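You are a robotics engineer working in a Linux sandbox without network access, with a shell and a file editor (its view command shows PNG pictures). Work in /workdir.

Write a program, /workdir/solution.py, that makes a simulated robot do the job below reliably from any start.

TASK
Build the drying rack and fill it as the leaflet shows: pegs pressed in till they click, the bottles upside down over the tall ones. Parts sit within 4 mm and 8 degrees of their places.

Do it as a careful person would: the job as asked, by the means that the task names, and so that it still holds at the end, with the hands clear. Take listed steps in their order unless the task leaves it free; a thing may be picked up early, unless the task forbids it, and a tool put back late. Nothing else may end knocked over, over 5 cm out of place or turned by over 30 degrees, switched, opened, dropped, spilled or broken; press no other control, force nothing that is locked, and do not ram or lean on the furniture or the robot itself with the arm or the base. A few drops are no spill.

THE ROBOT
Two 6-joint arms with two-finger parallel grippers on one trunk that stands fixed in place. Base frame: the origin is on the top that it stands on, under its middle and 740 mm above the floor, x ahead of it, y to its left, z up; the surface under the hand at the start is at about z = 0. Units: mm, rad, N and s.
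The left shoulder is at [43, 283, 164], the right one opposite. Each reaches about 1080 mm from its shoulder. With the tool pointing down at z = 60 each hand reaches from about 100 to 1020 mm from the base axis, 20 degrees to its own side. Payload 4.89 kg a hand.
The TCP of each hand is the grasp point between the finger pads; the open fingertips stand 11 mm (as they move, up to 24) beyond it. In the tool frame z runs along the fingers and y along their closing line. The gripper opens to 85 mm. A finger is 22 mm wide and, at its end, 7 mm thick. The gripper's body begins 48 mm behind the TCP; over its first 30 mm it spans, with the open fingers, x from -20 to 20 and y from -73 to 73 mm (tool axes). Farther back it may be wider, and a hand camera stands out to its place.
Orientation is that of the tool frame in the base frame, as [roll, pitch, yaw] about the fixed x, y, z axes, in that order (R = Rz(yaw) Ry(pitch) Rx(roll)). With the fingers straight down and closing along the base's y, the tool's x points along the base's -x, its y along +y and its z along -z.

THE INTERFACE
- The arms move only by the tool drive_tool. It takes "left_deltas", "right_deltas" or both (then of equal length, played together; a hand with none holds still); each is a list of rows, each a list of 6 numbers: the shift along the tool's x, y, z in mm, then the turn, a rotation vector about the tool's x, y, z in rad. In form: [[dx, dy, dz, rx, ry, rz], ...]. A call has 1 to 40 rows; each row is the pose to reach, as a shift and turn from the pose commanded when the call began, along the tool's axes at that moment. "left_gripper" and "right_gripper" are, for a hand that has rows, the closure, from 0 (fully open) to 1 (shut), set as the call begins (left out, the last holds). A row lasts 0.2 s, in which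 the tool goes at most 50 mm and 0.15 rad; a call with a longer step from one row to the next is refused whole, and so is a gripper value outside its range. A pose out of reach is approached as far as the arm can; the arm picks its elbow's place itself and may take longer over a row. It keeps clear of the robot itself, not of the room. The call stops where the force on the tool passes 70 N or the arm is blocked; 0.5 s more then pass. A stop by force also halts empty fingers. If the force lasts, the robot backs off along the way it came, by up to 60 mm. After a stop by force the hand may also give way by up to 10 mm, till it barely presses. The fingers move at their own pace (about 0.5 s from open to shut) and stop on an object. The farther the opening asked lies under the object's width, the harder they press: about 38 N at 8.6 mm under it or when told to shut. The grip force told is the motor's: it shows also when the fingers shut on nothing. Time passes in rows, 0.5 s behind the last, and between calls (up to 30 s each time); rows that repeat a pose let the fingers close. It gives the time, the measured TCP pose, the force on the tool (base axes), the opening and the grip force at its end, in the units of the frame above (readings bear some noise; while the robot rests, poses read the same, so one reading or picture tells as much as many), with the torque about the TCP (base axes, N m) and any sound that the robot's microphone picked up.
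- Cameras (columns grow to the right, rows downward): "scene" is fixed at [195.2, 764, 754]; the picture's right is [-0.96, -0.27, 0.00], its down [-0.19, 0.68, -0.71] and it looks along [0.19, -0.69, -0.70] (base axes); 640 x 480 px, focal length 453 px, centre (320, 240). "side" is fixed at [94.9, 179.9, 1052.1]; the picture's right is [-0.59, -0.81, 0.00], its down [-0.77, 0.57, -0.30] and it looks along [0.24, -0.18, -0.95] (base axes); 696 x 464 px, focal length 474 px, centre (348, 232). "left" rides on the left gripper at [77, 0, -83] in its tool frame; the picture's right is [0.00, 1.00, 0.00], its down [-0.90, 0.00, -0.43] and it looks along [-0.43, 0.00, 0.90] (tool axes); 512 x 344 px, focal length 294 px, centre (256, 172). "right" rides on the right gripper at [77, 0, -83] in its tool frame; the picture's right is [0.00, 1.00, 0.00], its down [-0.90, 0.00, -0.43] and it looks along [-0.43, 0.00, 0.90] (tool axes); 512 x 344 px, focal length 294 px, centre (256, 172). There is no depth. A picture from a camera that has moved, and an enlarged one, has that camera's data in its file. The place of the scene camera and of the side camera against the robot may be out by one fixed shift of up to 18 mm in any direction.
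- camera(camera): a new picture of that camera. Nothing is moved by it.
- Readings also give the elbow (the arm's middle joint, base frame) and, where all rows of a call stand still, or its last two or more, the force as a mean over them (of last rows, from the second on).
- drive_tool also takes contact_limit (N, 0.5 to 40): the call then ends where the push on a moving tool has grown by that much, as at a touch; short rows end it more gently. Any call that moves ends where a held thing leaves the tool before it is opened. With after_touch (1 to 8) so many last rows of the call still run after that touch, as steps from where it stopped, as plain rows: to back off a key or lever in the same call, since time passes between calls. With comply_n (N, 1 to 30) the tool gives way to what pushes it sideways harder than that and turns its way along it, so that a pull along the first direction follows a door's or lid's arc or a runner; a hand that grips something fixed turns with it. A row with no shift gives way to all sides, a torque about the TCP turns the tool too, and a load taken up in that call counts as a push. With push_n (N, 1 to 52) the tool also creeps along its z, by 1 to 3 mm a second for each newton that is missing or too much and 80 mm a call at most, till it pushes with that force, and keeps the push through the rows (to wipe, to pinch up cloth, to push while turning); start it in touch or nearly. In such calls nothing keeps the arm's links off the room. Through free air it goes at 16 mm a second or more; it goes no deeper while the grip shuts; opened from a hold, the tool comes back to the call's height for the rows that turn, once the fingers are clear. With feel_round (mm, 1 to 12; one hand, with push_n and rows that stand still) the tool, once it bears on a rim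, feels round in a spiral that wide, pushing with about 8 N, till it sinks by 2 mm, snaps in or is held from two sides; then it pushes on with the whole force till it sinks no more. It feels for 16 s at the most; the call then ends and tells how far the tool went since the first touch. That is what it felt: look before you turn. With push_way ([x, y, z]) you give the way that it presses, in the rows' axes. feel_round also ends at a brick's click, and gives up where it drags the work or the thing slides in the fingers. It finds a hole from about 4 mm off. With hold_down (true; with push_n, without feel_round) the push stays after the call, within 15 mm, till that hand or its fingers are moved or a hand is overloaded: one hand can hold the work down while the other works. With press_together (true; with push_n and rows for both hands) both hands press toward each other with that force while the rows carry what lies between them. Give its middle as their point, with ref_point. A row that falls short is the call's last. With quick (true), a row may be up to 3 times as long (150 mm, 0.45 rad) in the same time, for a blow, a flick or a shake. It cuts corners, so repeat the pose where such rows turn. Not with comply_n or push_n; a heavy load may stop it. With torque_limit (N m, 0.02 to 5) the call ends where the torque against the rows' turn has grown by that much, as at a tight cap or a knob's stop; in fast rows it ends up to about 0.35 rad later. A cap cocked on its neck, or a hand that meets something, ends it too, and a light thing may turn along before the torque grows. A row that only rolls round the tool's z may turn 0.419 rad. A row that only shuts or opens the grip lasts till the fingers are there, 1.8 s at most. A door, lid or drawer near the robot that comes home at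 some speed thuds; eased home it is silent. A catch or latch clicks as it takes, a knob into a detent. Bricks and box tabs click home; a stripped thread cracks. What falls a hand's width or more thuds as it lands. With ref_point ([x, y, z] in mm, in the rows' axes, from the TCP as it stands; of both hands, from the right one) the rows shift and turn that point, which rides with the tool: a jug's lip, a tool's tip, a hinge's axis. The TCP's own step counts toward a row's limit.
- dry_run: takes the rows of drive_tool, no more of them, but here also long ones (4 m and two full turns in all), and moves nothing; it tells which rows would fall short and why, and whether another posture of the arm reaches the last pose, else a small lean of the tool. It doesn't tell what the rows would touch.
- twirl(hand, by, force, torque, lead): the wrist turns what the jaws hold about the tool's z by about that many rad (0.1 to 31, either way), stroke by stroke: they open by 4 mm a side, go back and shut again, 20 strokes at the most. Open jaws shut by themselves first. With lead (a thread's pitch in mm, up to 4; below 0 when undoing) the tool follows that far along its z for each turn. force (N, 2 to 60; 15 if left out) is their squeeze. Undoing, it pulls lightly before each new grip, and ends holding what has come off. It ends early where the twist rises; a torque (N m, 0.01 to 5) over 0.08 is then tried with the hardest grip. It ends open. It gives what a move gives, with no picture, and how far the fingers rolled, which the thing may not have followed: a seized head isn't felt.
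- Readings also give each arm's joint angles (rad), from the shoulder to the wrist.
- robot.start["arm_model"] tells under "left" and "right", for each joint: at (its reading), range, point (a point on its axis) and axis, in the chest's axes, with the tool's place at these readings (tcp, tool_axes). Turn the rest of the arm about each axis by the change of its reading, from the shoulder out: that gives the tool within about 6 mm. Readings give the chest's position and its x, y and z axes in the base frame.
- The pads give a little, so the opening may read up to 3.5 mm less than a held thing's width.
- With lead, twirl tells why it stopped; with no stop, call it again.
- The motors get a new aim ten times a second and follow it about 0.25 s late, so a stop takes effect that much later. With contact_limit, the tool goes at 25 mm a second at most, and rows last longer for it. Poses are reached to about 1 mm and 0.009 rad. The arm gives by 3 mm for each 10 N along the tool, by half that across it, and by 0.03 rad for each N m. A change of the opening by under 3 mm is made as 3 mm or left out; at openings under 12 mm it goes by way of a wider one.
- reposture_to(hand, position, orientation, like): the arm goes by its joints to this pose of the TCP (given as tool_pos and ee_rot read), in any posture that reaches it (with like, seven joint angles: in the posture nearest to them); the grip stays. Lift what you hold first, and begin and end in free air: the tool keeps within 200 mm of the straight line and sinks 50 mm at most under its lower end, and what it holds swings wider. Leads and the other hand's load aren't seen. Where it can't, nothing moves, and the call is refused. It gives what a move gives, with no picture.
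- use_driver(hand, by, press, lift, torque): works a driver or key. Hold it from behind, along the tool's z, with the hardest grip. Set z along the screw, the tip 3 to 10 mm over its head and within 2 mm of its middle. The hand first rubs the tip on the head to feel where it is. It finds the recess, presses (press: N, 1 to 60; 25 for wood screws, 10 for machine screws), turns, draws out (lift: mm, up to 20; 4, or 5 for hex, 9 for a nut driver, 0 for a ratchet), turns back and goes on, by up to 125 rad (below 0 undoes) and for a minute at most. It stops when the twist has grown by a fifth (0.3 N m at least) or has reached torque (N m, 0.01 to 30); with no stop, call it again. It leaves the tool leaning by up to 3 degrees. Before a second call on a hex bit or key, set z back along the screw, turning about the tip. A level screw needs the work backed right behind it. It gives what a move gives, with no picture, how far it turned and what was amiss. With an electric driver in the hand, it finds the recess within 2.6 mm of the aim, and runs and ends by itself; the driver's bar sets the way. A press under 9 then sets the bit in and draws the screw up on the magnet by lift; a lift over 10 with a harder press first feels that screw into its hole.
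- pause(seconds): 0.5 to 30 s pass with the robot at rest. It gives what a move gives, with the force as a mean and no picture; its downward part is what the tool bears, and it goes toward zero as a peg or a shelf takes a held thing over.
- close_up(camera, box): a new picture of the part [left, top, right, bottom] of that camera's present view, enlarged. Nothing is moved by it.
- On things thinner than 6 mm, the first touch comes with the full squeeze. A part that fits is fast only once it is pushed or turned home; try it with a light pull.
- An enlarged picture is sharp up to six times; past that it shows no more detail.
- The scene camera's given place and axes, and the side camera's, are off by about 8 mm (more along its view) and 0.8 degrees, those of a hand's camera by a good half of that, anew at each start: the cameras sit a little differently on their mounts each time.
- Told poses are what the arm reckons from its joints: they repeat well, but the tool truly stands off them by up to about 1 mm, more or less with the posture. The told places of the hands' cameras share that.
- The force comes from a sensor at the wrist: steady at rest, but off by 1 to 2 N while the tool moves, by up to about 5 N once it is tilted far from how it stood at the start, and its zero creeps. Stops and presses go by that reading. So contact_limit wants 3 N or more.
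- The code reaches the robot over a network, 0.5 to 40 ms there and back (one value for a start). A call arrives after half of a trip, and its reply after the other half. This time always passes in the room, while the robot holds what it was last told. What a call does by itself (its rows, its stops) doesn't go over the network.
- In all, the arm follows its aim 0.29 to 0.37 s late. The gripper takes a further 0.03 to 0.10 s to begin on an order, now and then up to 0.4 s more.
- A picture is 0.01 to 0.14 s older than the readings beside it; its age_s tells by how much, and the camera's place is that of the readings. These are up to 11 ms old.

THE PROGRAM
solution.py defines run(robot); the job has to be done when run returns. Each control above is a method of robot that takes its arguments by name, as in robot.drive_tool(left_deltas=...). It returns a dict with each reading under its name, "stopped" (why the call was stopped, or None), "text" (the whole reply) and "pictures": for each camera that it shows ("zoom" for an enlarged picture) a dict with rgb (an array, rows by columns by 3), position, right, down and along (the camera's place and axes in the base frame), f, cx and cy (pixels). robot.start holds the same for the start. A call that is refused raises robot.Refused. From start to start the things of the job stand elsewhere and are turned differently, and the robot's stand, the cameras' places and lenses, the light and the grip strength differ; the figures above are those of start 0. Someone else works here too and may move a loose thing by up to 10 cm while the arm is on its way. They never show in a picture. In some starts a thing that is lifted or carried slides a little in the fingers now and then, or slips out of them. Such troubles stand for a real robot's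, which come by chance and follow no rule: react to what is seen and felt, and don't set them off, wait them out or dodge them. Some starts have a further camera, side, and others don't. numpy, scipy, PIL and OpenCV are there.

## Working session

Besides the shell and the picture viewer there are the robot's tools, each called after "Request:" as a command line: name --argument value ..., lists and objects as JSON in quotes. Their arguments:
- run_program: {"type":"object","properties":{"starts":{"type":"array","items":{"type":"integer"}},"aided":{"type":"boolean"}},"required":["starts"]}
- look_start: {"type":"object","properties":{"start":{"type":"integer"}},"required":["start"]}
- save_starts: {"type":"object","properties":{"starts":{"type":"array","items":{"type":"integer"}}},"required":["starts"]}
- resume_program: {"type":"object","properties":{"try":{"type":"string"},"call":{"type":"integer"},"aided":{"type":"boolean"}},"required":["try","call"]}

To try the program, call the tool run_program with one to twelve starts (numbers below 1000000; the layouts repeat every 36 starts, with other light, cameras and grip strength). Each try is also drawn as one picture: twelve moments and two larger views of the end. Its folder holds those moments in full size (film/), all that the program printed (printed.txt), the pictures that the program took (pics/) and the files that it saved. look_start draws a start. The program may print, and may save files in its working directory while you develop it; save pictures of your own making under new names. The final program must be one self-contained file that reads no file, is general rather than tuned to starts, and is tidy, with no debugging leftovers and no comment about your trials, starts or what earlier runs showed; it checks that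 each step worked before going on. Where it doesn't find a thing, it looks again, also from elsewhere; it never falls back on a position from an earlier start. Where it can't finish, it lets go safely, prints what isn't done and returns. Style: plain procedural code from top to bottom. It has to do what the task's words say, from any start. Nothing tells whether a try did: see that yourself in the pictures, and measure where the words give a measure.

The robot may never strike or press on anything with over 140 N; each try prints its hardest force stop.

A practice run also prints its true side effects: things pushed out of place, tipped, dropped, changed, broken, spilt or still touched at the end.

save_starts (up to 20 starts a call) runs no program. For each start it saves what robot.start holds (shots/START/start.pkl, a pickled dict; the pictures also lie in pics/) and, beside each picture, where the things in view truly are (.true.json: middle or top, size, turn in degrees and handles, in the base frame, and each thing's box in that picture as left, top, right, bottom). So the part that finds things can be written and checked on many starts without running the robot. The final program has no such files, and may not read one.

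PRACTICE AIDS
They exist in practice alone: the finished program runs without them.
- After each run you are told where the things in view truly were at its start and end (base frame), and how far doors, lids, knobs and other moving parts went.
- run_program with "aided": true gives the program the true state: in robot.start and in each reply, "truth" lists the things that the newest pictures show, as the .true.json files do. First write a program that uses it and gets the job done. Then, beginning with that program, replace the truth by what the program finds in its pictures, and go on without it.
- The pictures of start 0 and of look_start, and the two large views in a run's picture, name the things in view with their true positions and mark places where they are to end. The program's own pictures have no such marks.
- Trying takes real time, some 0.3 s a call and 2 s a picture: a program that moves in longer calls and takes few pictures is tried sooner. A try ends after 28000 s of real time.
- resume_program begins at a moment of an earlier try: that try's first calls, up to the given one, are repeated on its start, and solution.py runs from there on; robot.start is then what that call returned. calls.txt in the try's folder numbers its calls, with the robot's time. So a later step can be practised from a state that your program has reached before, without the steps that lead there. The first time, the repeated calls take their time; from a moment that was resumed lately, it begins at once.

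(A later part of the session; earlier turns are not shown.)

```bash
cd /workdir && cat dev/p1_geometry.py dev/p2_motion.py
```

```text
"""Build the drying rack as the leaflet shows and fill it.

The hand cameras are calibrated on the sockets of the deck. Every part is then found by its colour and
outline, gripped, passed to the other hand if it has to be turned over, put in, and looked at again.
Lengths are in mm; poses are 4 x 4 matrices in the base frame.
"""
import collections
import functools
import itertools

import cv2
import numpy as np
from scipy.optimize import least_squares
from scipy.spatial.transform import Rotation

X, Y, Z = np.eye(3)
HANDS = ("left", "right")
OTHER = {"left": "right", "right": "left"}

# Parts as (height, radius) outlines about the axis that points up in the finished rack.
OUTLINES = {
    "green peg": [(0, 2.7), (1, 3.6), (8, 3.6), (8, 6.1), (80, 6.1), (86, 3.5)],
    "yellow peg": [(0, 2.7), (1, 3.6), (8, 3.6), (8, 6.5), (42, 6.4), (48, 3.6)],
    "holder": [(0, 16.25), (61.5, 16.25)],
    "collar": [(0, 19.7), (18, 19.7), (18, 16.2), (0, 16.2), (0, 19.7)],
    "seal": [(0, 19.7), (6, 19.7), (6, 14.3), (0, 14.3), (0, 19.7)],
    "bottle": [(0, 16.0), (14, 16.0), (18, 19.6), (24, 22.0), (109, 22.0), (112, 19.5)],
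    "brush": [(0, 8.0), (85, 8.0), (85, 10.7), (124, 10.9), (128, 2.0)],
}
LENGTH = {kind: max(h for h, _ in outline) for kind, outline in OUTLINES.items()}
RADIUS = {kind: max(r for _, r in outline) for kind, outline in OUTLINES.items()}
RINGS = ("collar", "seal")
BRISTLES = 84.0
MOUTHS = {"bottle": [(-1, 12.5)], "holder": [(1, 13.2)], "collar": [(1, 16.2), (1, 19.7), (-1, 16.2), (-1, 19.7)]}
SOCKET = [(0, 7.75), (7.8, 7.75)]

# For each kind of part: the width that the fingers meet, how far under it they are sent, the heights between
# which they may bear, how much of that they must cover, and how far the part is lowered straight into place.
WIDTH = {"deck": 8.4, "green peg": 12.2, "yellow peg": 13.0, "holder": 32.5, "collar": 39.4, "seal": 39.4,
         "bottle": 44.0, "brush": 21.5}
SQUEEZE = {"deck": 9, "green peg": 13, "yellow peg": 13, "holder": 7, "collar": 7, "seal": 12.5, "bottle": 7,
           "brush": 7}
SHANK = {"green peg": (9, 80), "yellow peg": (8, 42), "holder": (0, 61), "collar": (0, 18), "seal": (0, 6),
         "bottle": (24, 109), "brush": (86, 124)}
LEAST_BITE = {"green peg": 8, "yellow peg": 6, "holder": 12, "collar": 8, "seal": 3.5, "bottle": 12, "brush": 15}
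LEAD_IN = {"deck": 30, "green peg": 25, "yellow peg": 25, "holder": 25, "collar": 62, "seal": 54, "bottle": 100,
           "brush": 75}

# How high above its place a part may come to a touch, and the parts that fit too closely to go in by sight alone.
SEATED = {"deck": 2.0, "green peg": 5.8, "yellow peg": 5.8, "holder": 3.0, "collar": 3.5, "seal": 3.5, "bottle": 4.0,
          "brush": 5.0}
TIGHT = ("deck", "green peg", "yellow peg", "holder")
DETENT = 3.7

# The soft seal is held deep between the pads, so it is let go a little above the deck.
RELEASE = collections.defaultdict(float, seal=10.0)

# The deck, from the middle of its upper face, with x toward the green row.
DECK_HALF = (71.5, 111.5)
DECK_THICKNESS = 5.6
DECK_LEVEL = 23.6
SOCKET_HEIGHT = 7.8
YELLOW_SOCKETS = [(-42, 81), (-42, 27), (-42, -27), (-42, -81)]
GREEN_SOCKETS = [(40, 84), (40, 26), (40, -32)]
HOLDER_SEAT = (40, -85)
TAB = ((-6, 2.4), (-22, 22), (0, 30.4))
SEATS = {"deck": [(0, 0)], "green peg": GREEN_SOCKETS, "yellow peg": YELLOW_SOCKETS, "holder": [HOLDER_SEAT],
         "collar": YELLOW_SOCKETS[:2], "seal": YELLOW_SOCKETS[2:], "bottle": GREEN_SOCKETS, "brush": [HOLDER_SEAT]}
STEPS = [(kind, seat) for kind, seats in SEATS.items() for seat in seats]

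# The tray, and the board that it is fixed on, from the middle of the tray at table level.
TRAY_HALF = (75.6, 115.5)
TRAY_RIM = 26.0
BOARD = ((-124, 183), (-405, 400), (0, 6))
STANDS = ([(-95, 195 + 55 * i, 10.7, 16) for i in range(4)] + [(-90, -170 - 55 * i, 10.7, 16) for i in range(3)]
          + [(62, -335, 13.5, 22)])
RAILS = [((-27, 17), (y - 12, y + 12), (6, 14)) for y in (-180, -255)]
CHOCKS = [((-83, 83), (-42, 42), (6, 16)), ((-42, 42), (-123, 123), (6, 16))]
FURNITURE = [((410, 900), (-2000, 2000), (-100, 2000)), ((363, 900), (345, 2000), (305, 2000)),
             ((85, 900), (-2000, -620), (490, 2000)), ((85, 900), (-2000, 2000), (880, 2000))]
UNEXPLORED = [((480, 900), (-400, 450), (0, 290)), ((680, 900), (-2000, 2000), (0, 2000)),
              ((350, 900), (-2000, -490), (490, 2000)), ((630, 900), (225, 2000), (305, 2000))]
SEARCH_SPOTS = [(330, 130), (300, 440), (130, 260), (330, -180), (380, -480), (130, -260), (520, -330), (500, 420),
                (130, 0), (200, -650), (200, 650)]
LEAFLET_MIDDLE, LEAFLET_FACING = (282, 0, 138), (-268, 0, 145)
ABOVE_THINGS = 135.0
BLOCKS = {"deck": (DECK_HALF, -2.5, 0), "tray": (TRAY_HALF, 6, TRAY_RIM), "leaflet": ((152, 210), -2, 0)}

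# A colour lies within bounds on redness, yellowness and lightness: each row, ending in a constant, is above 0.
COLOURS = {
    "yellow": [(-18, 7, 0, -1.5), (0, 7, 0, -3.0), (15, 0, 0, 0.6)],
    "green": [(-12, 0, 0, -0.5), (3, 7, 0, -0.7)],
    "teal": [(-15, 0, 0, -1.7), (-3, -7, 0, 0.7)],
    "orange": [(15, -4.8, 0, -0.9), (-3, 9, 0, -3.3)],
    "pink": [(10, -4, 0, -0.9), (3, -9, 0, 3.3)],
    "blue": [(-8, -10, 0, 0.5), (25, -5, 0, 1.2), (0, 0, 5, -1.8)],
    "shaded blue": [(0, -15, -4.5, 6.9), (25, -5, 0, 1.2), (0, 0, 8, -2.4)],
    "black": [(0, -4.5, -9, 5.0), (15, 0, 0, 1.0)],
    "white": [(0, -12, 0, 1.6), (0, 0, 4, -3.0), (20, 0, 0, 1.0)],
}
COLOUR = {"green peg": "green", "yellow peg": "yellow", "holder": "teal", "collar": "black", "seal": "orange",
          "bottle": "blue", "brush": "pink", "deck": "white", "tray": "teal", "leaflet": "white"}
WOOD = np.array([1.3, 1.0, 0.66])
PICTURE = np.array([512.0, 344.0])
ROUND = np.array([(np.cos(a), np.sin(a), 0) for a in np.arange(24) * np.pi / 12])

# The right arm; the left one is its mirror image.
SHOULDER = np.array([60.0, -420.0, 164.0])
UPPER_ARM, FOREARM, SIDE_STEP, WRIST, TOOL = 425.0, 392.0, 134.0, 100.0, 242.0
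JOINT_LOW = np.array([-2.9, -1.6, 0.25, -1.08, 0.3, -2.98])
JOINT_HIGH = np.array([2.9, 1.9, 2.8, 4.7, 2.8, 2.98])
JOINT_LEVERS = np.array([750.0, 750.0, 550.0, 330.0, 280.0, 110.0])
LIMB_RADII = np.array([60.0, 61.0, 52.0, 59.0, 42.0, 42.0, 42.0, 41.0])
LIMB_BERTHS = np.array([0.0, 0.0, 15.0, 22.0, 22.0, 22.0, 22.0, 22.0])
FULL_GAP = 85.0
FAR = 130.0
PARKED = [np.array([pan, -0.35, 1.85, 1.5, 1.57, 0.0]) for pan in (-0.35, -1.3, -2.5)]

job = {}


class Trouble(Exception):
    """A step has not worked out; it may be tried again."""


class Impasse(Exception):
    """The job cannot go on."""


# ---------------------------------------------------------------- poses

def unit(v):
    return np.asarray(v, float) / np.linalg.norm(v, axis=-1, keepdims=True)


def frame(place, z=Z, x=X):
    """The pose at a place with this z axis, its x axis as near to x as can be."""
    z = unit(z)
    y = np.cross(z, x)
    y = unit(y if np.linalg.norm(y) > 1e-6 else np.cross(z, np.roll(x, 1)))
    pose = np.eye(4)
    pose[:3] = np.column_stack([np.cross(y, z), y, z, place])
    return pose


def turn(vector, place=(0, 0, 0)):
    """The pose of a rotation vector and a place; also of many at once."""
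    rotation = Rotation.from_rotvec(vector).as_matrix()
    pose = np.zeros(rotation.shape[:-2] + (4, 4))
    pose[..., :3, :3], pose[..., :3, 3], pose[..., 3, 3] = rotation, place, 1
    return pose


def shifted(pose, by):
    pose = np.array(pose)
    pose[..., :3, 3] += by
    return pose


def apply(pose, points):
    return np.asarray(points, float) @ np.swapaxes(pose[..., :3, :3], -1, -2) + pose[..., None, :3, 3]


def steps(start, ends):
    """The shifts and rotation vectors from one pose to others, along its own axes."""
    relative = np.linalg.inv(start) @ ends
    return relative[..., :3, 3], Rotation.from_matrix(relative[..., :3, :3]).as_rotvec()


def angle(a, b):
    return np.degrees(np.arccos(np.clip(np.dot(unit(a), unit(b)), -1, 1)))


def straight(start, end, step=45.0):
    """Poses on the straight way to the end pose."""
    shift, rotation = steps(start, end)
    count = int(max(np.linalg.norm(shift) / step, np.linalg.norm(rotation) / 0.14)) + 1
    shares = np.linspace(0, 1, count + 1)[1:, None]
    return start @ turn(shares * rotation, shares * shift)


# ---------------------------------------------------------------- kinematics

def mirror(hand):
    return np.array([1.0, -1.0 if hand == "left" else 1.0, 1.0, 1.0])


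def forward(hand, joints):
    """The tool pose, and the two ends of each limb from the base to the gripper."""
    q = [np.asarray(joints, float)[..., i, None] for i in range(6)]
    out, side = np.cos(q[0]) * X + np.sin(q[0]) * Y, np.cos(q[0]) * Y - np.sin(q[0]) * X
    shoulder = SHOULDER + 0 * out
    elbow = shoulder + UPPER_ARM * (np.sin(q[1]) * out + np.cos(q[1]) * Z)
    wrist = elbow + FOREARM * (np.sin(q[1] + q[2]) * out + np.cos(q[1] + q[2]) * Z)
    pitch = q[1] + q[2] - q[3]
    link = np.cos(pitch) * out - np.sin(pitch) * Z
    z = np.cos(q[4]) * side - np.sin(q[4]) * (np.cos(pitch) * Z + np.sin(pitch) * out)
    x = -np.cos(q[5]) * link - np.sin(q[5]) * np.cross(z, link)
    knee = wrist + SIDE_STEP * side
    hub = knee + WRIST * link
    pose = np.zeros(z.shape[:-1] + (4, 4))
    pose[..., :3, :], pose[..., 3, 3] = np.stack([x, np.cross(z, x), z, hub + TOOL * z], -1), 1
    limbs = [(shoulder - 160 * Z, shoulder + 8 * Z), (shoulder, shoulder + 150 * side),
             (shoulder + 138 * side, elbow + 138 * side), (elbow + 150 * side, elbow + 20 * side),
             (elbow + 7 * side, wrist + 7 * side), (wrist - 12 * side, knee), (knee - 18 * link, hub),
             (hub - 18 * z, hub + 110 * z)]
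    flip = mirror(hand)
    return pose * np.outer(flip, flip), np.stack([np.stack(ends, -2) for ends in limbs], -3) * flip[:3]


def inverse(hand, pose):
    """The joint angles for a tool pose with the elbow up; not a number where it is out of reach."""
    pose = pose * np.outer(mirror(hand), mirror(hand))
    x, z = pose[..., :3, 0], pose[..., :3, 2]
    hub = pose[..., :3, 3] - TOOL * z - SHOULDER
    with np.errstate(invalid="ignore"):
        pan = np.arctan2(hub[..., 1], hub[..., 0]) - np.arcsin(SIDE_STEP / np.hypot(hub[..., 0], hub[..., 1]))
        out = np.cos(pan)[..., None] * X + np.sin(pan)[..., None] * Y
        pitch = np.arctan2(-(z * out).sum(-1), -z[..., 2])
        link = np.cos(pitch)[..., None] * out - np.sin(pitch)[..., None] * Z
        wrist = hub - WRIST * link
        ahead, up = (wrist * out).sum(-1), wrist[..., 2]
        elbow = np.arccos((ahead ** 2 + up ** 2 - UPPER_ARM ** 2 - FOREARM ** 2) / (2 * UPPER_ARM * FOREARM))
        lift = np.arctan2(ahead, up) - np.arctan2(FOREARM * np.sin(elbow), UPPER_ARM + FOREARM * np.cos(elbow))
        bend = (lift + elbow - pitch + 1.3) % (2 * np.pi) - 1.3
        swing = np.arccos((z * np.cross(Z, out)).sum(-1))
        roll = np.arctan2(-(x * np.cross(z, link)).sum(-1), -(x * link).sum(-1))
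    return np.stack([pan, lift, elbow, bend, swing, roll], -1)


def in_range(joints):
    return ((joints > JOINT_LOW) & (joints < JOINT_HIGH)).all(-1)


def tool(hand):
    rotation = Rotation.from_euler("xyz", job["now"][hand + "_ee_rot"])
    return turn(rotation.as_rotvec(), job["now"][hand + "_tool_pos"])


def posture(hand):
    return np.delete(job["now"][hand + "_joint angles"], 2)


def gap(hand):
    return job["now"][hand + "_finger_gap"]


def fingertip(opening):
    """How far the fingertips stand beyond the TCP at this opening."""
    return np.sqrt(57.5 ** 2 - (opening / 2 - 5.7) ** 2) - 33.3


# ---------------------------------------------------------------- room for the arms

def box(pose, spans):
    """A solid as one row: middle, axes, half sizes, whether it is round, and the thickness of its skin."""
    spans = np.array(spans, float)
    return np.r_[apply(pose, [spans.mean(1)])[0], pose[:3, :3].T.ravel(), np.diff(spans)[:, 0] / 2, 0, 0]


def cylinder(start, end, radius, skin=0.0):
    start, end = np.asarray(start, float), np.asarray(end, float)
    axes = frame(start, end - start)[:3, :3]
    return np.r_[(start + end) / 2, axes.T.ravel(), radius, radius, np.linalg.norm(end - start) / 2, 1, skin]


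CAMERA = frame((77, 0, -83), (-0.4302, 0, 0.9028), Y)
MAST = [cylinder((0, 0, 0), (0, 0, 70), 48), box(np.eye(4), ((-105, 68), (-20, 20), (75, 105))),
        cylinder((0, 0, 97), (-170, 0, 870), 0, 20), cylinder((-170, 0, 800), (-170, 0, 930), 0, 70)]
FEET = [cylinder((SHOULDER[0], y, 0), (SHOULDER[0], y, 100), 76, 22) for y in (SHOULDER[1], -SHOULDER[1])]


def distances(points, solids):
    """The signed distance from each point to the nearest of the solids."""
    solids = np.array(solids).reshape(-1, 17)
    low, high = points.reshape(-1, 3).min(0), points.reshape(-1, 3).max(0)
    reach = (np.abs(solids[:, 3:12].reshape(-1, 3, 3)) * solids[:, 12:15, None]).sum(1) + solids[:, 16:] + FAR
    solids = solids[((solids[:, :3] + reach > low) & (solids[:, :3] - reach < high)).all(1)].astype(np.float32)
    if not len(solids):
        return np.full(points.shape[:-1], FAR)
    points = points.astype(np.float32)
    a, b, c = [np.abs(points @ solids[:, i:i + 3].T - (solids[:, :3] * solids[:, i:i + 3]).sum(1)) for i in (3, 6, 9)]
    is_round = solids[:, 15] > 0
    a = np.where(is_round, np.sqrt(a * a + b * b), a) - solids[:, 12]
    b = np.where(is_round, np.float32(-1e3), b - solids[:, 13])
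    c = c - solids[:, 14]
    outside = np.sqrt(np.maximum(a, 0) ** 2 + np.maximum(b, 0) ** 2 + np.maximum(c, 0) ** 2)
    return (outside + np.minimum(np.maximum(np.maximum(a, b), c), 0) - solids[:, 16]).min(-1)


def finger_boxes(opening):
    """The spans of the two pads and of the plates behind them, in the tool frame."""
    half, tip = opening / 2, fingertip(opening)
    return [((-width, width), sorted((side * (half + near), side * (half + far))), (tip - 40, tip - short))
            for side in (1, -1) for width, near, far, short in ((11, 0, 7.5, 0), (7.5, 7.5, 13, 4.5))]


@functools.lru_cache(64)
def hand_balls(opening):
    """Balls (x, y, z, radius) that cover the gripper and its camera, in the tool frame, without the fingers."""
    half, tip, shut = opening / 2, fingertip(opening), 1 - opening / FULL_GAP
    joint, crank = np.array([half + 24, tip - 52]), np.array([62 - 7 * shut, -87 + 24 * shut])
    knuckle, root = np.array([half + 8, tip - 47]), np.array([13, -77])
    balls = [(80, 0, -98, 22), (52, 0, -115, 10), (-42, 0, -92, 20), (-42, 0, -108, 20), (0, 0, -118, 40)]
    for side in (1, -1):
        balls += [(0, side * 14, -70, 22), (0, side * 28, -85, 20), (0, side * (half + 15), tip - 50, 13)]
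        balls += [(x, side * y, z, 9) for x in (-6, 6) for y, z in np.linspace(joint, crank, 4)]
        balls += [(x, side * y, z, 7) for x in (-11, 11) for y, z in np.linspace(knuckle, root, 3, endpoint=False)]
    return np.array(balls, float)


@functools.lru_cache(64)
def finger_points(opening):
    """Points along the edges and faces of the fingers, as balls without a radius."""
    points = []
    for across, thick, along in finger_boxes(opening):
        points += itertools.product(np.linspace(*across, 5), thick, [along[1]], [0])
        points += itertools.product(np.linspace(*across, 3), thick, along[1] - np.array([5, 12, 22, 34]), [0])
    return np.array(points)


def part_balls(thing):
    """Balls that cover a part, in its own frame."""
    if thing["kind"] == "deck":
        return np.array([(x, y, 0, 14) for x in np.linspace(-62, 62, 5) for y in np.linspace(-102, 102, 8)])
    length, radius = LENGTH[thing["kind"]], RADIUS[thing["kind"]]
    end = max(length / 2 - 0.6 * radius, 0)
    return np.array([(0, 0, z, 1.1 * radius) for z in np.linspace(-end, end, int(length / radius) + 1)])


def part_solids(thing):
    pose = thing["pose"]
    if thing["kind"] == "deck":
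        studs = [(x, y, 8.0) for x, y in YELLOW_SOCKETS + GREEN_SOCKETS] + [HOLDER_SEAT + (21.0,)]
        return ([box(pose, [(-h, h) for h in DECK_HALF] + [(-DECK_THICKNESS, 0)]),
                 box(pose, TAB)]
                + [cylinder(*apply(pose, [(x, y, 0), (x, y, SOCKET_HEIGHT)]), r) for x, y, r in studs])
    if thing["kind"] == "tray":
        x, y = TRAY_HALF
        walls = [((-x, x), sorted((s * y, s * (y - 3)))) for s in (1, -1)]
        walls += [(sorted((s * x, s * (x - 3))), (-y, y)) for s in (1, -1)]
        return [box(pose, wall + ((6, TRAY_RIM),)) for wall in walls] + [box(pose, ((-x, x), (-y, y), (6, 12)))]
    if thing["kind"] == "leaflet":
        return [box(pose, [(-h - 3, h + 3) for h in BLOCKS["leaflet"][0]] + [(-130, 2)])]
    half = LENGTH[thing["kind"]] / 2
    return [cylinder(*apply(pose, [(0, 0, -half), (0, 0, half)]), RADIUS[thing["kind"]])]


def room_solids(but=None):
    """All that stands on the table, and the furniture."""
    return job["fixtures"] + [solid for thing in job["things"] if thing is not but for solid in part_solids(thing)]


def gripper_solids(pose, opening):
    balls = hand_balls(opening)
    solids = [np.r_[middle, np.eye(3).ravel(), 0, 0, 0, 0, radius]
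              for middle, radius in zip(apply(pose, balls[:, :3]), balls[:, 3])]
    return solids + [box(pose, spans) for spans in finger_boxes(opening)]


def limb_distances(points, ends):
    """The distance of points to the middle line of a limb, for many postures at once."""
    along = (ends[:, 1] - ends[:, 0])[:, None]
    offset = points - ends[:, :1]
    share = np.clip((offset * along).sum(-1) / (along * along).sum(-1), 0, 1)
    return np.linalg.norm(offset - share[..., None] * along, axis=-1)


def arm_balls(hand, joints, opening, load=None):
    """Balls that cover an arm in many postures: their middles and radii, the limb of each, and the limbs' ends."""
    pose, limbs = forward(hand, np.atleast_2d(joints))
    counts = (0, 3, 9, 3, 10, 4, 4, 4)
    groups = [hand_balls(opening), finger_points(opening)]
    if load is not None:
        balls = part_balls(load)
        groups.append(np.column_stack([apply(load["grip"], balls[:, :3]), balls[:, 3]]))
    middles = [np.linspace(limbs[:, i, 0], limbs[:, i, 1], count, axis=1) for i, count in enumerate(counts)]
    middles += [apply(pose, balls[:, :3]) for balls in groups]
    radii = np.concatenate([np.repeat(LIMB_RADII, counts)] + [balls[:, 3] for balls in groups])
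    limb = np.repeat(np.arange(len(middles)), [m.shape[1] for m in middles])
    return np.concatenate(middles, 1), radii, limb, limbs


def leeway(hand, joints, opening, room, other=None, load=None, travelling=False):
    """By how many mm each posture keeps its safe distances; below zero where it does not.

    The columns are for the room, the arm itself, the two groups of solids of the other arm, and the height.
    A travelling arm keeps wide of everything, and high enough to pass over any part, wherever that may be put.
    """
    points, radii, limb, limbs = arm_balls(hand, joints, opening, load)
    margin = np.where(limb < 8, 10.0, np.where(limb == 8, 4.0, 0.8)) + 8.0 * travelling
    margin[limb < 3] = 3.0
    free = np.full((len(points), 5), 100.0)
    free[:, 0] = (distances(points, room) - radii - margin).min(1)
    free[:, 1] = (distances(points[:, limb > 3], FEET) - radii[limb > 3] - 0.8).min(1)
    for own, first, safe in ((0, 4, 22), (1, 4, 24), (2, 5, 40), (4, 8, 20)):
        far = limb >= first
        apart = limb_distances(points[:, far], limbs[:, own]) - radii[far] - LIMB_RADII[own] - safe
        free[:, 1] = np.minimum(free[:, 1], apart.min(1))
    if other is not None:
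        free[:, 2] = (distances(points, other[0]) - radii - 22).min(1)
        free[:, 3] = (distances(points, other[1]) - radii - np.where(limb < 8, 22, margin)).min(1)
    if travelling:
        free[:, 4] = (points[..., 2] - radii)[:, limb > 3].min(1) - ABOVE_THINGS
    return free


def other_arm(hand, joints=None, opening=None):
    """The solids of the camera mast and the other arm; and, apart from them, of its gripper and its load."""
    other = OTHER[hand]
    pose, limbs = forward(other, posture(other) if joints is None else joints)
    gripper, load = gripper_solids(pose, opening or gap(other)), job["load"][other]
    if load is not None and opening is None:
        gripper += part_solids({"kind": load["kind"], "pose": pose @ load["grip"]})
    return MAST + [cylinder(*ends, 0, radius) for ends, radius in zip(limbs, LIMB_RADII + LIMB_BERTHS)], gripper


def effort(start, joints):
    """About how many seconds it takes from one posture to others."""
    return np.linalg.norm((joints - start) * np.array([2.4, 2.0, 1.6, 1.4, 1.4, 1.3]), axis=-1)


def way_is_free(start, end, check):
    count = int(np.linalg.norm((end - start) * JOINT_LEVERS) / 18) + 2
    way = np.linspace(start, end, count)[1:]
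    return all(check(way[first::4]).all() for first in (2, 0, 1, 3) if len(way) > first)


def find_way(hand, goal, opening):
    """Postures that lead an arm to the goal through free room, by two growing trees where need be; or None."""
    start, room, other = posture(hand), room_solids(), other_arm(hand)

    def free_by(joints):
        return leeway(hand, joints, opening, room, other, job["load"][hand], travelling=True)

    ends = np.array([start, goal])
    slack = np.minimum(free_by(ends), 0) - 1

    def check(joints):
        away = np.linalg.norm((joints - ends[:, None]) * JOINT_LEVERS, axis=-1)[..., None]
        needed = slack[:, None] + np.maximum(away - 60, 0) * np.array([0.1, 0.03, 0.05, 0.1, 0.25])
        return (free_by(joints) >= np.minimum(needed.min(0), 0)).all(1)

    if way_is_free(start, goal, check):
        return [start, goal]
    random = job["random"]
    trees = [[(start, [start])], [(goal, [goal])]]
    for attempt in range(400):
        growing, facing = trees[attempt % 2], trees[1 - attempt % 2]
        aim = start + random.random() * (goal - start) + random.normal(size=6) * min(0.25 + attempt / 150, 1.0)
        node, way = min(growing, key=lambda entry: effort(entry[0], aim))
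        aim = np.clip(node + (aim - node) * min(1, 1.5 / effort(node, aim)), JOINT_LOW, JOINT_HIGH)
        if not (check(aim[None])[0] and way_is_free(node, aim, check)):
            continue
        growing.append((aim, way + [aim]))
        node, rest = min(facing, key=lambda entry: effort(entry[0], aim))
        if way_is_free(aim, node, check):
            way = (way + [aim] + rest[::-1])[::-1 if attempt % 2 else 1]
            short = [0]
            while short[-1] < len(way) - 1:
                short.append(next(i for i in range(len(way) - 1, short[-1], -1)
                                  if i == short[-1] + 1 or way_is_free(way[short[-1]], way[i], check)))
            return [way[i] for i in short]
    return None


# ---------------------------------------------------------------- moving

def drive(hand, poses, opening=None, **options):
    """Play poses as rows; tells why the call stopped, or None."""
    options[hand + "_deltas"] = np.hstack(steps(tool(hand), np.array(poses))).tolist()
    if opening is not None:
        options[hand + "_gripper"] = float(np.clip(1 - opening / FULL_GAP, 0, 1))
    job["now"] = job["robot"].drive_tool(**options)
    job["clicked"] |= "snap" in job["now"]["text"] or "click" in job["now"]["text"]
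    return job["now"]["stopped"]


def play(hand, poses, opening=None, settle=2):
    """Follow poses through free air; tells whether the tool has arrived."""
    poses = np.array(list(poses) + [poses[-1]] * settle)
    first = 0
    while first < len(poses):
        too_far = np.linalg.norm(steps(tool(hand), poses[first:first + 40])[1], axis=1) > 2.9
        count = np.argmax(too_far) if too_far.any() else len(too_far)
        stopped = drive(hand, poses[first:first + count], opening)
        if stopped:
            raise Trouble(f"the {hand} arm was stopped: {stopped}")
        first += count
        shift, rotation = steps(tool(hand), poses[first - 1])
        if np.linalg.norm(shift) > 8 or np.linalg.norm(rotation) > 0.06:
            return False
    return True


def move(hand, poses, opening=None):
    """Go straight from one pose to the next."""
    poses = [tool(hand)] + list(poses)
    if not play(hand, np.concatenate([straight(a, b) for a, b in zip(poses, poses[1:])]), opening):
        raise Trouble(f"the {hand} arm fell short of its goal")


def align(hand, pose):
    """Move to a pose, and take out what error is left."""
    for _ in range(4):
        shift, rotation = steps(tool(hand), pose)
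        if np.linalg.norm(shift) > 0.5 or np.linalg.norm(rotation) > 0.005:
            move(hand, [pose])


def follow(hand, goal, opening=None):
    """Move an arm to a posture along a free way, at the pace that the rows allow; tells whether it got there."""
    way = find_way(hand, goal, max(gap(hand), opening or 0))
    if way is None:
        return False
    exact = inverse(hand, tool(hand))
    way[0] = exact if np.isfinite(exact).all() else way[0]
    fine = np.concatenate([np.linspace(a, b, int(effort(a, b) * 60) + 2) for a, b in zip(way, way[1:])])
    poses = forward(hand, fine)[0]
    shifts, rotations = steps(poses[:-1], poses[1:])
    pace = np.maximum(np.linalg.norm(shifts, axis=1) / 47, np.linalg.norm(rotations, axis=1) / 0.14)
    rows = np.r_[0, np.cumsum(np.maximum(pace, np.abs(np.diff(fine, axis=0)).max(1) / 0.2))]
    marks = np.linspace(0, rows[-1], int(rows[-1]) + 2)[1:]
    return play(hand, forward(hand, np.column_stack([np.interp(marks, rows, q) for q in fine.T]))[0], opening)


def try_travel(hand, goal, opening=None, parked=None):
    """Bring an arm to a posture, and tell whether it got there.

    The other arm is first brought to its own, and parked if it still bars the way.
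    """
    other = OTHER[hand]
    postures = [posture(other) if parked is None else parked] + (PARKED if job["load"][other] is None else [])
    for parked in postures:
        if is_spared(hand, goal, parked, opening or gap(hand), -3):
            ready = (effort(posture(other), parked) < 0.1
                     or is_spared(other, parked, posture(hand), gap(other), -3) and follow(other, parked)
                     or follow(hand, PARKED[0]) and follow(other, parked))
            if ready and follow(hand, goal, opening):
                return True
    return False


def travel(hand, goal, opening=None, parked=None):
    if not try_travel(hand, goal, opening, parked):
        raise Trouble(f"there is no free way for the {hand} arm")


def is_spared(hand, joints, parked, opening, least=0):
    """Whether these postures of an arm keep clear of the other arm in its posture."""
    return leeway(hand, joints, opening, [], other_arm(hand, parked), job["load"][hand])[:, 2:4].min() >= least


def aside(hand, joints, opening):
    """A posture of the other arm that leaves room for these postures: its present one or a parked one; or None."""
    postures = [posture(OTHER[hand])] + PARKED
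    return next((parked for parked in postures if is_spared(hand, joints, parked, opening)), None)


def set_gap(hand, opening):
    drive(hand, [tool(hand)] * 2, opening)


def creep(hand, poses, limit=5.0):
    """Move slowly through poses, up to a touch; tells whether there was none."""
    poses = [tool(hand)] + list(poses)
    rows = np.concatenate([straight(a, b, 4.5) for a, b in zip(poses, poses[1:])])
    return not any(drive(hand, rows[first:first + 40], contact_limit=limit) for first in range(0, len(rows), 40))
```

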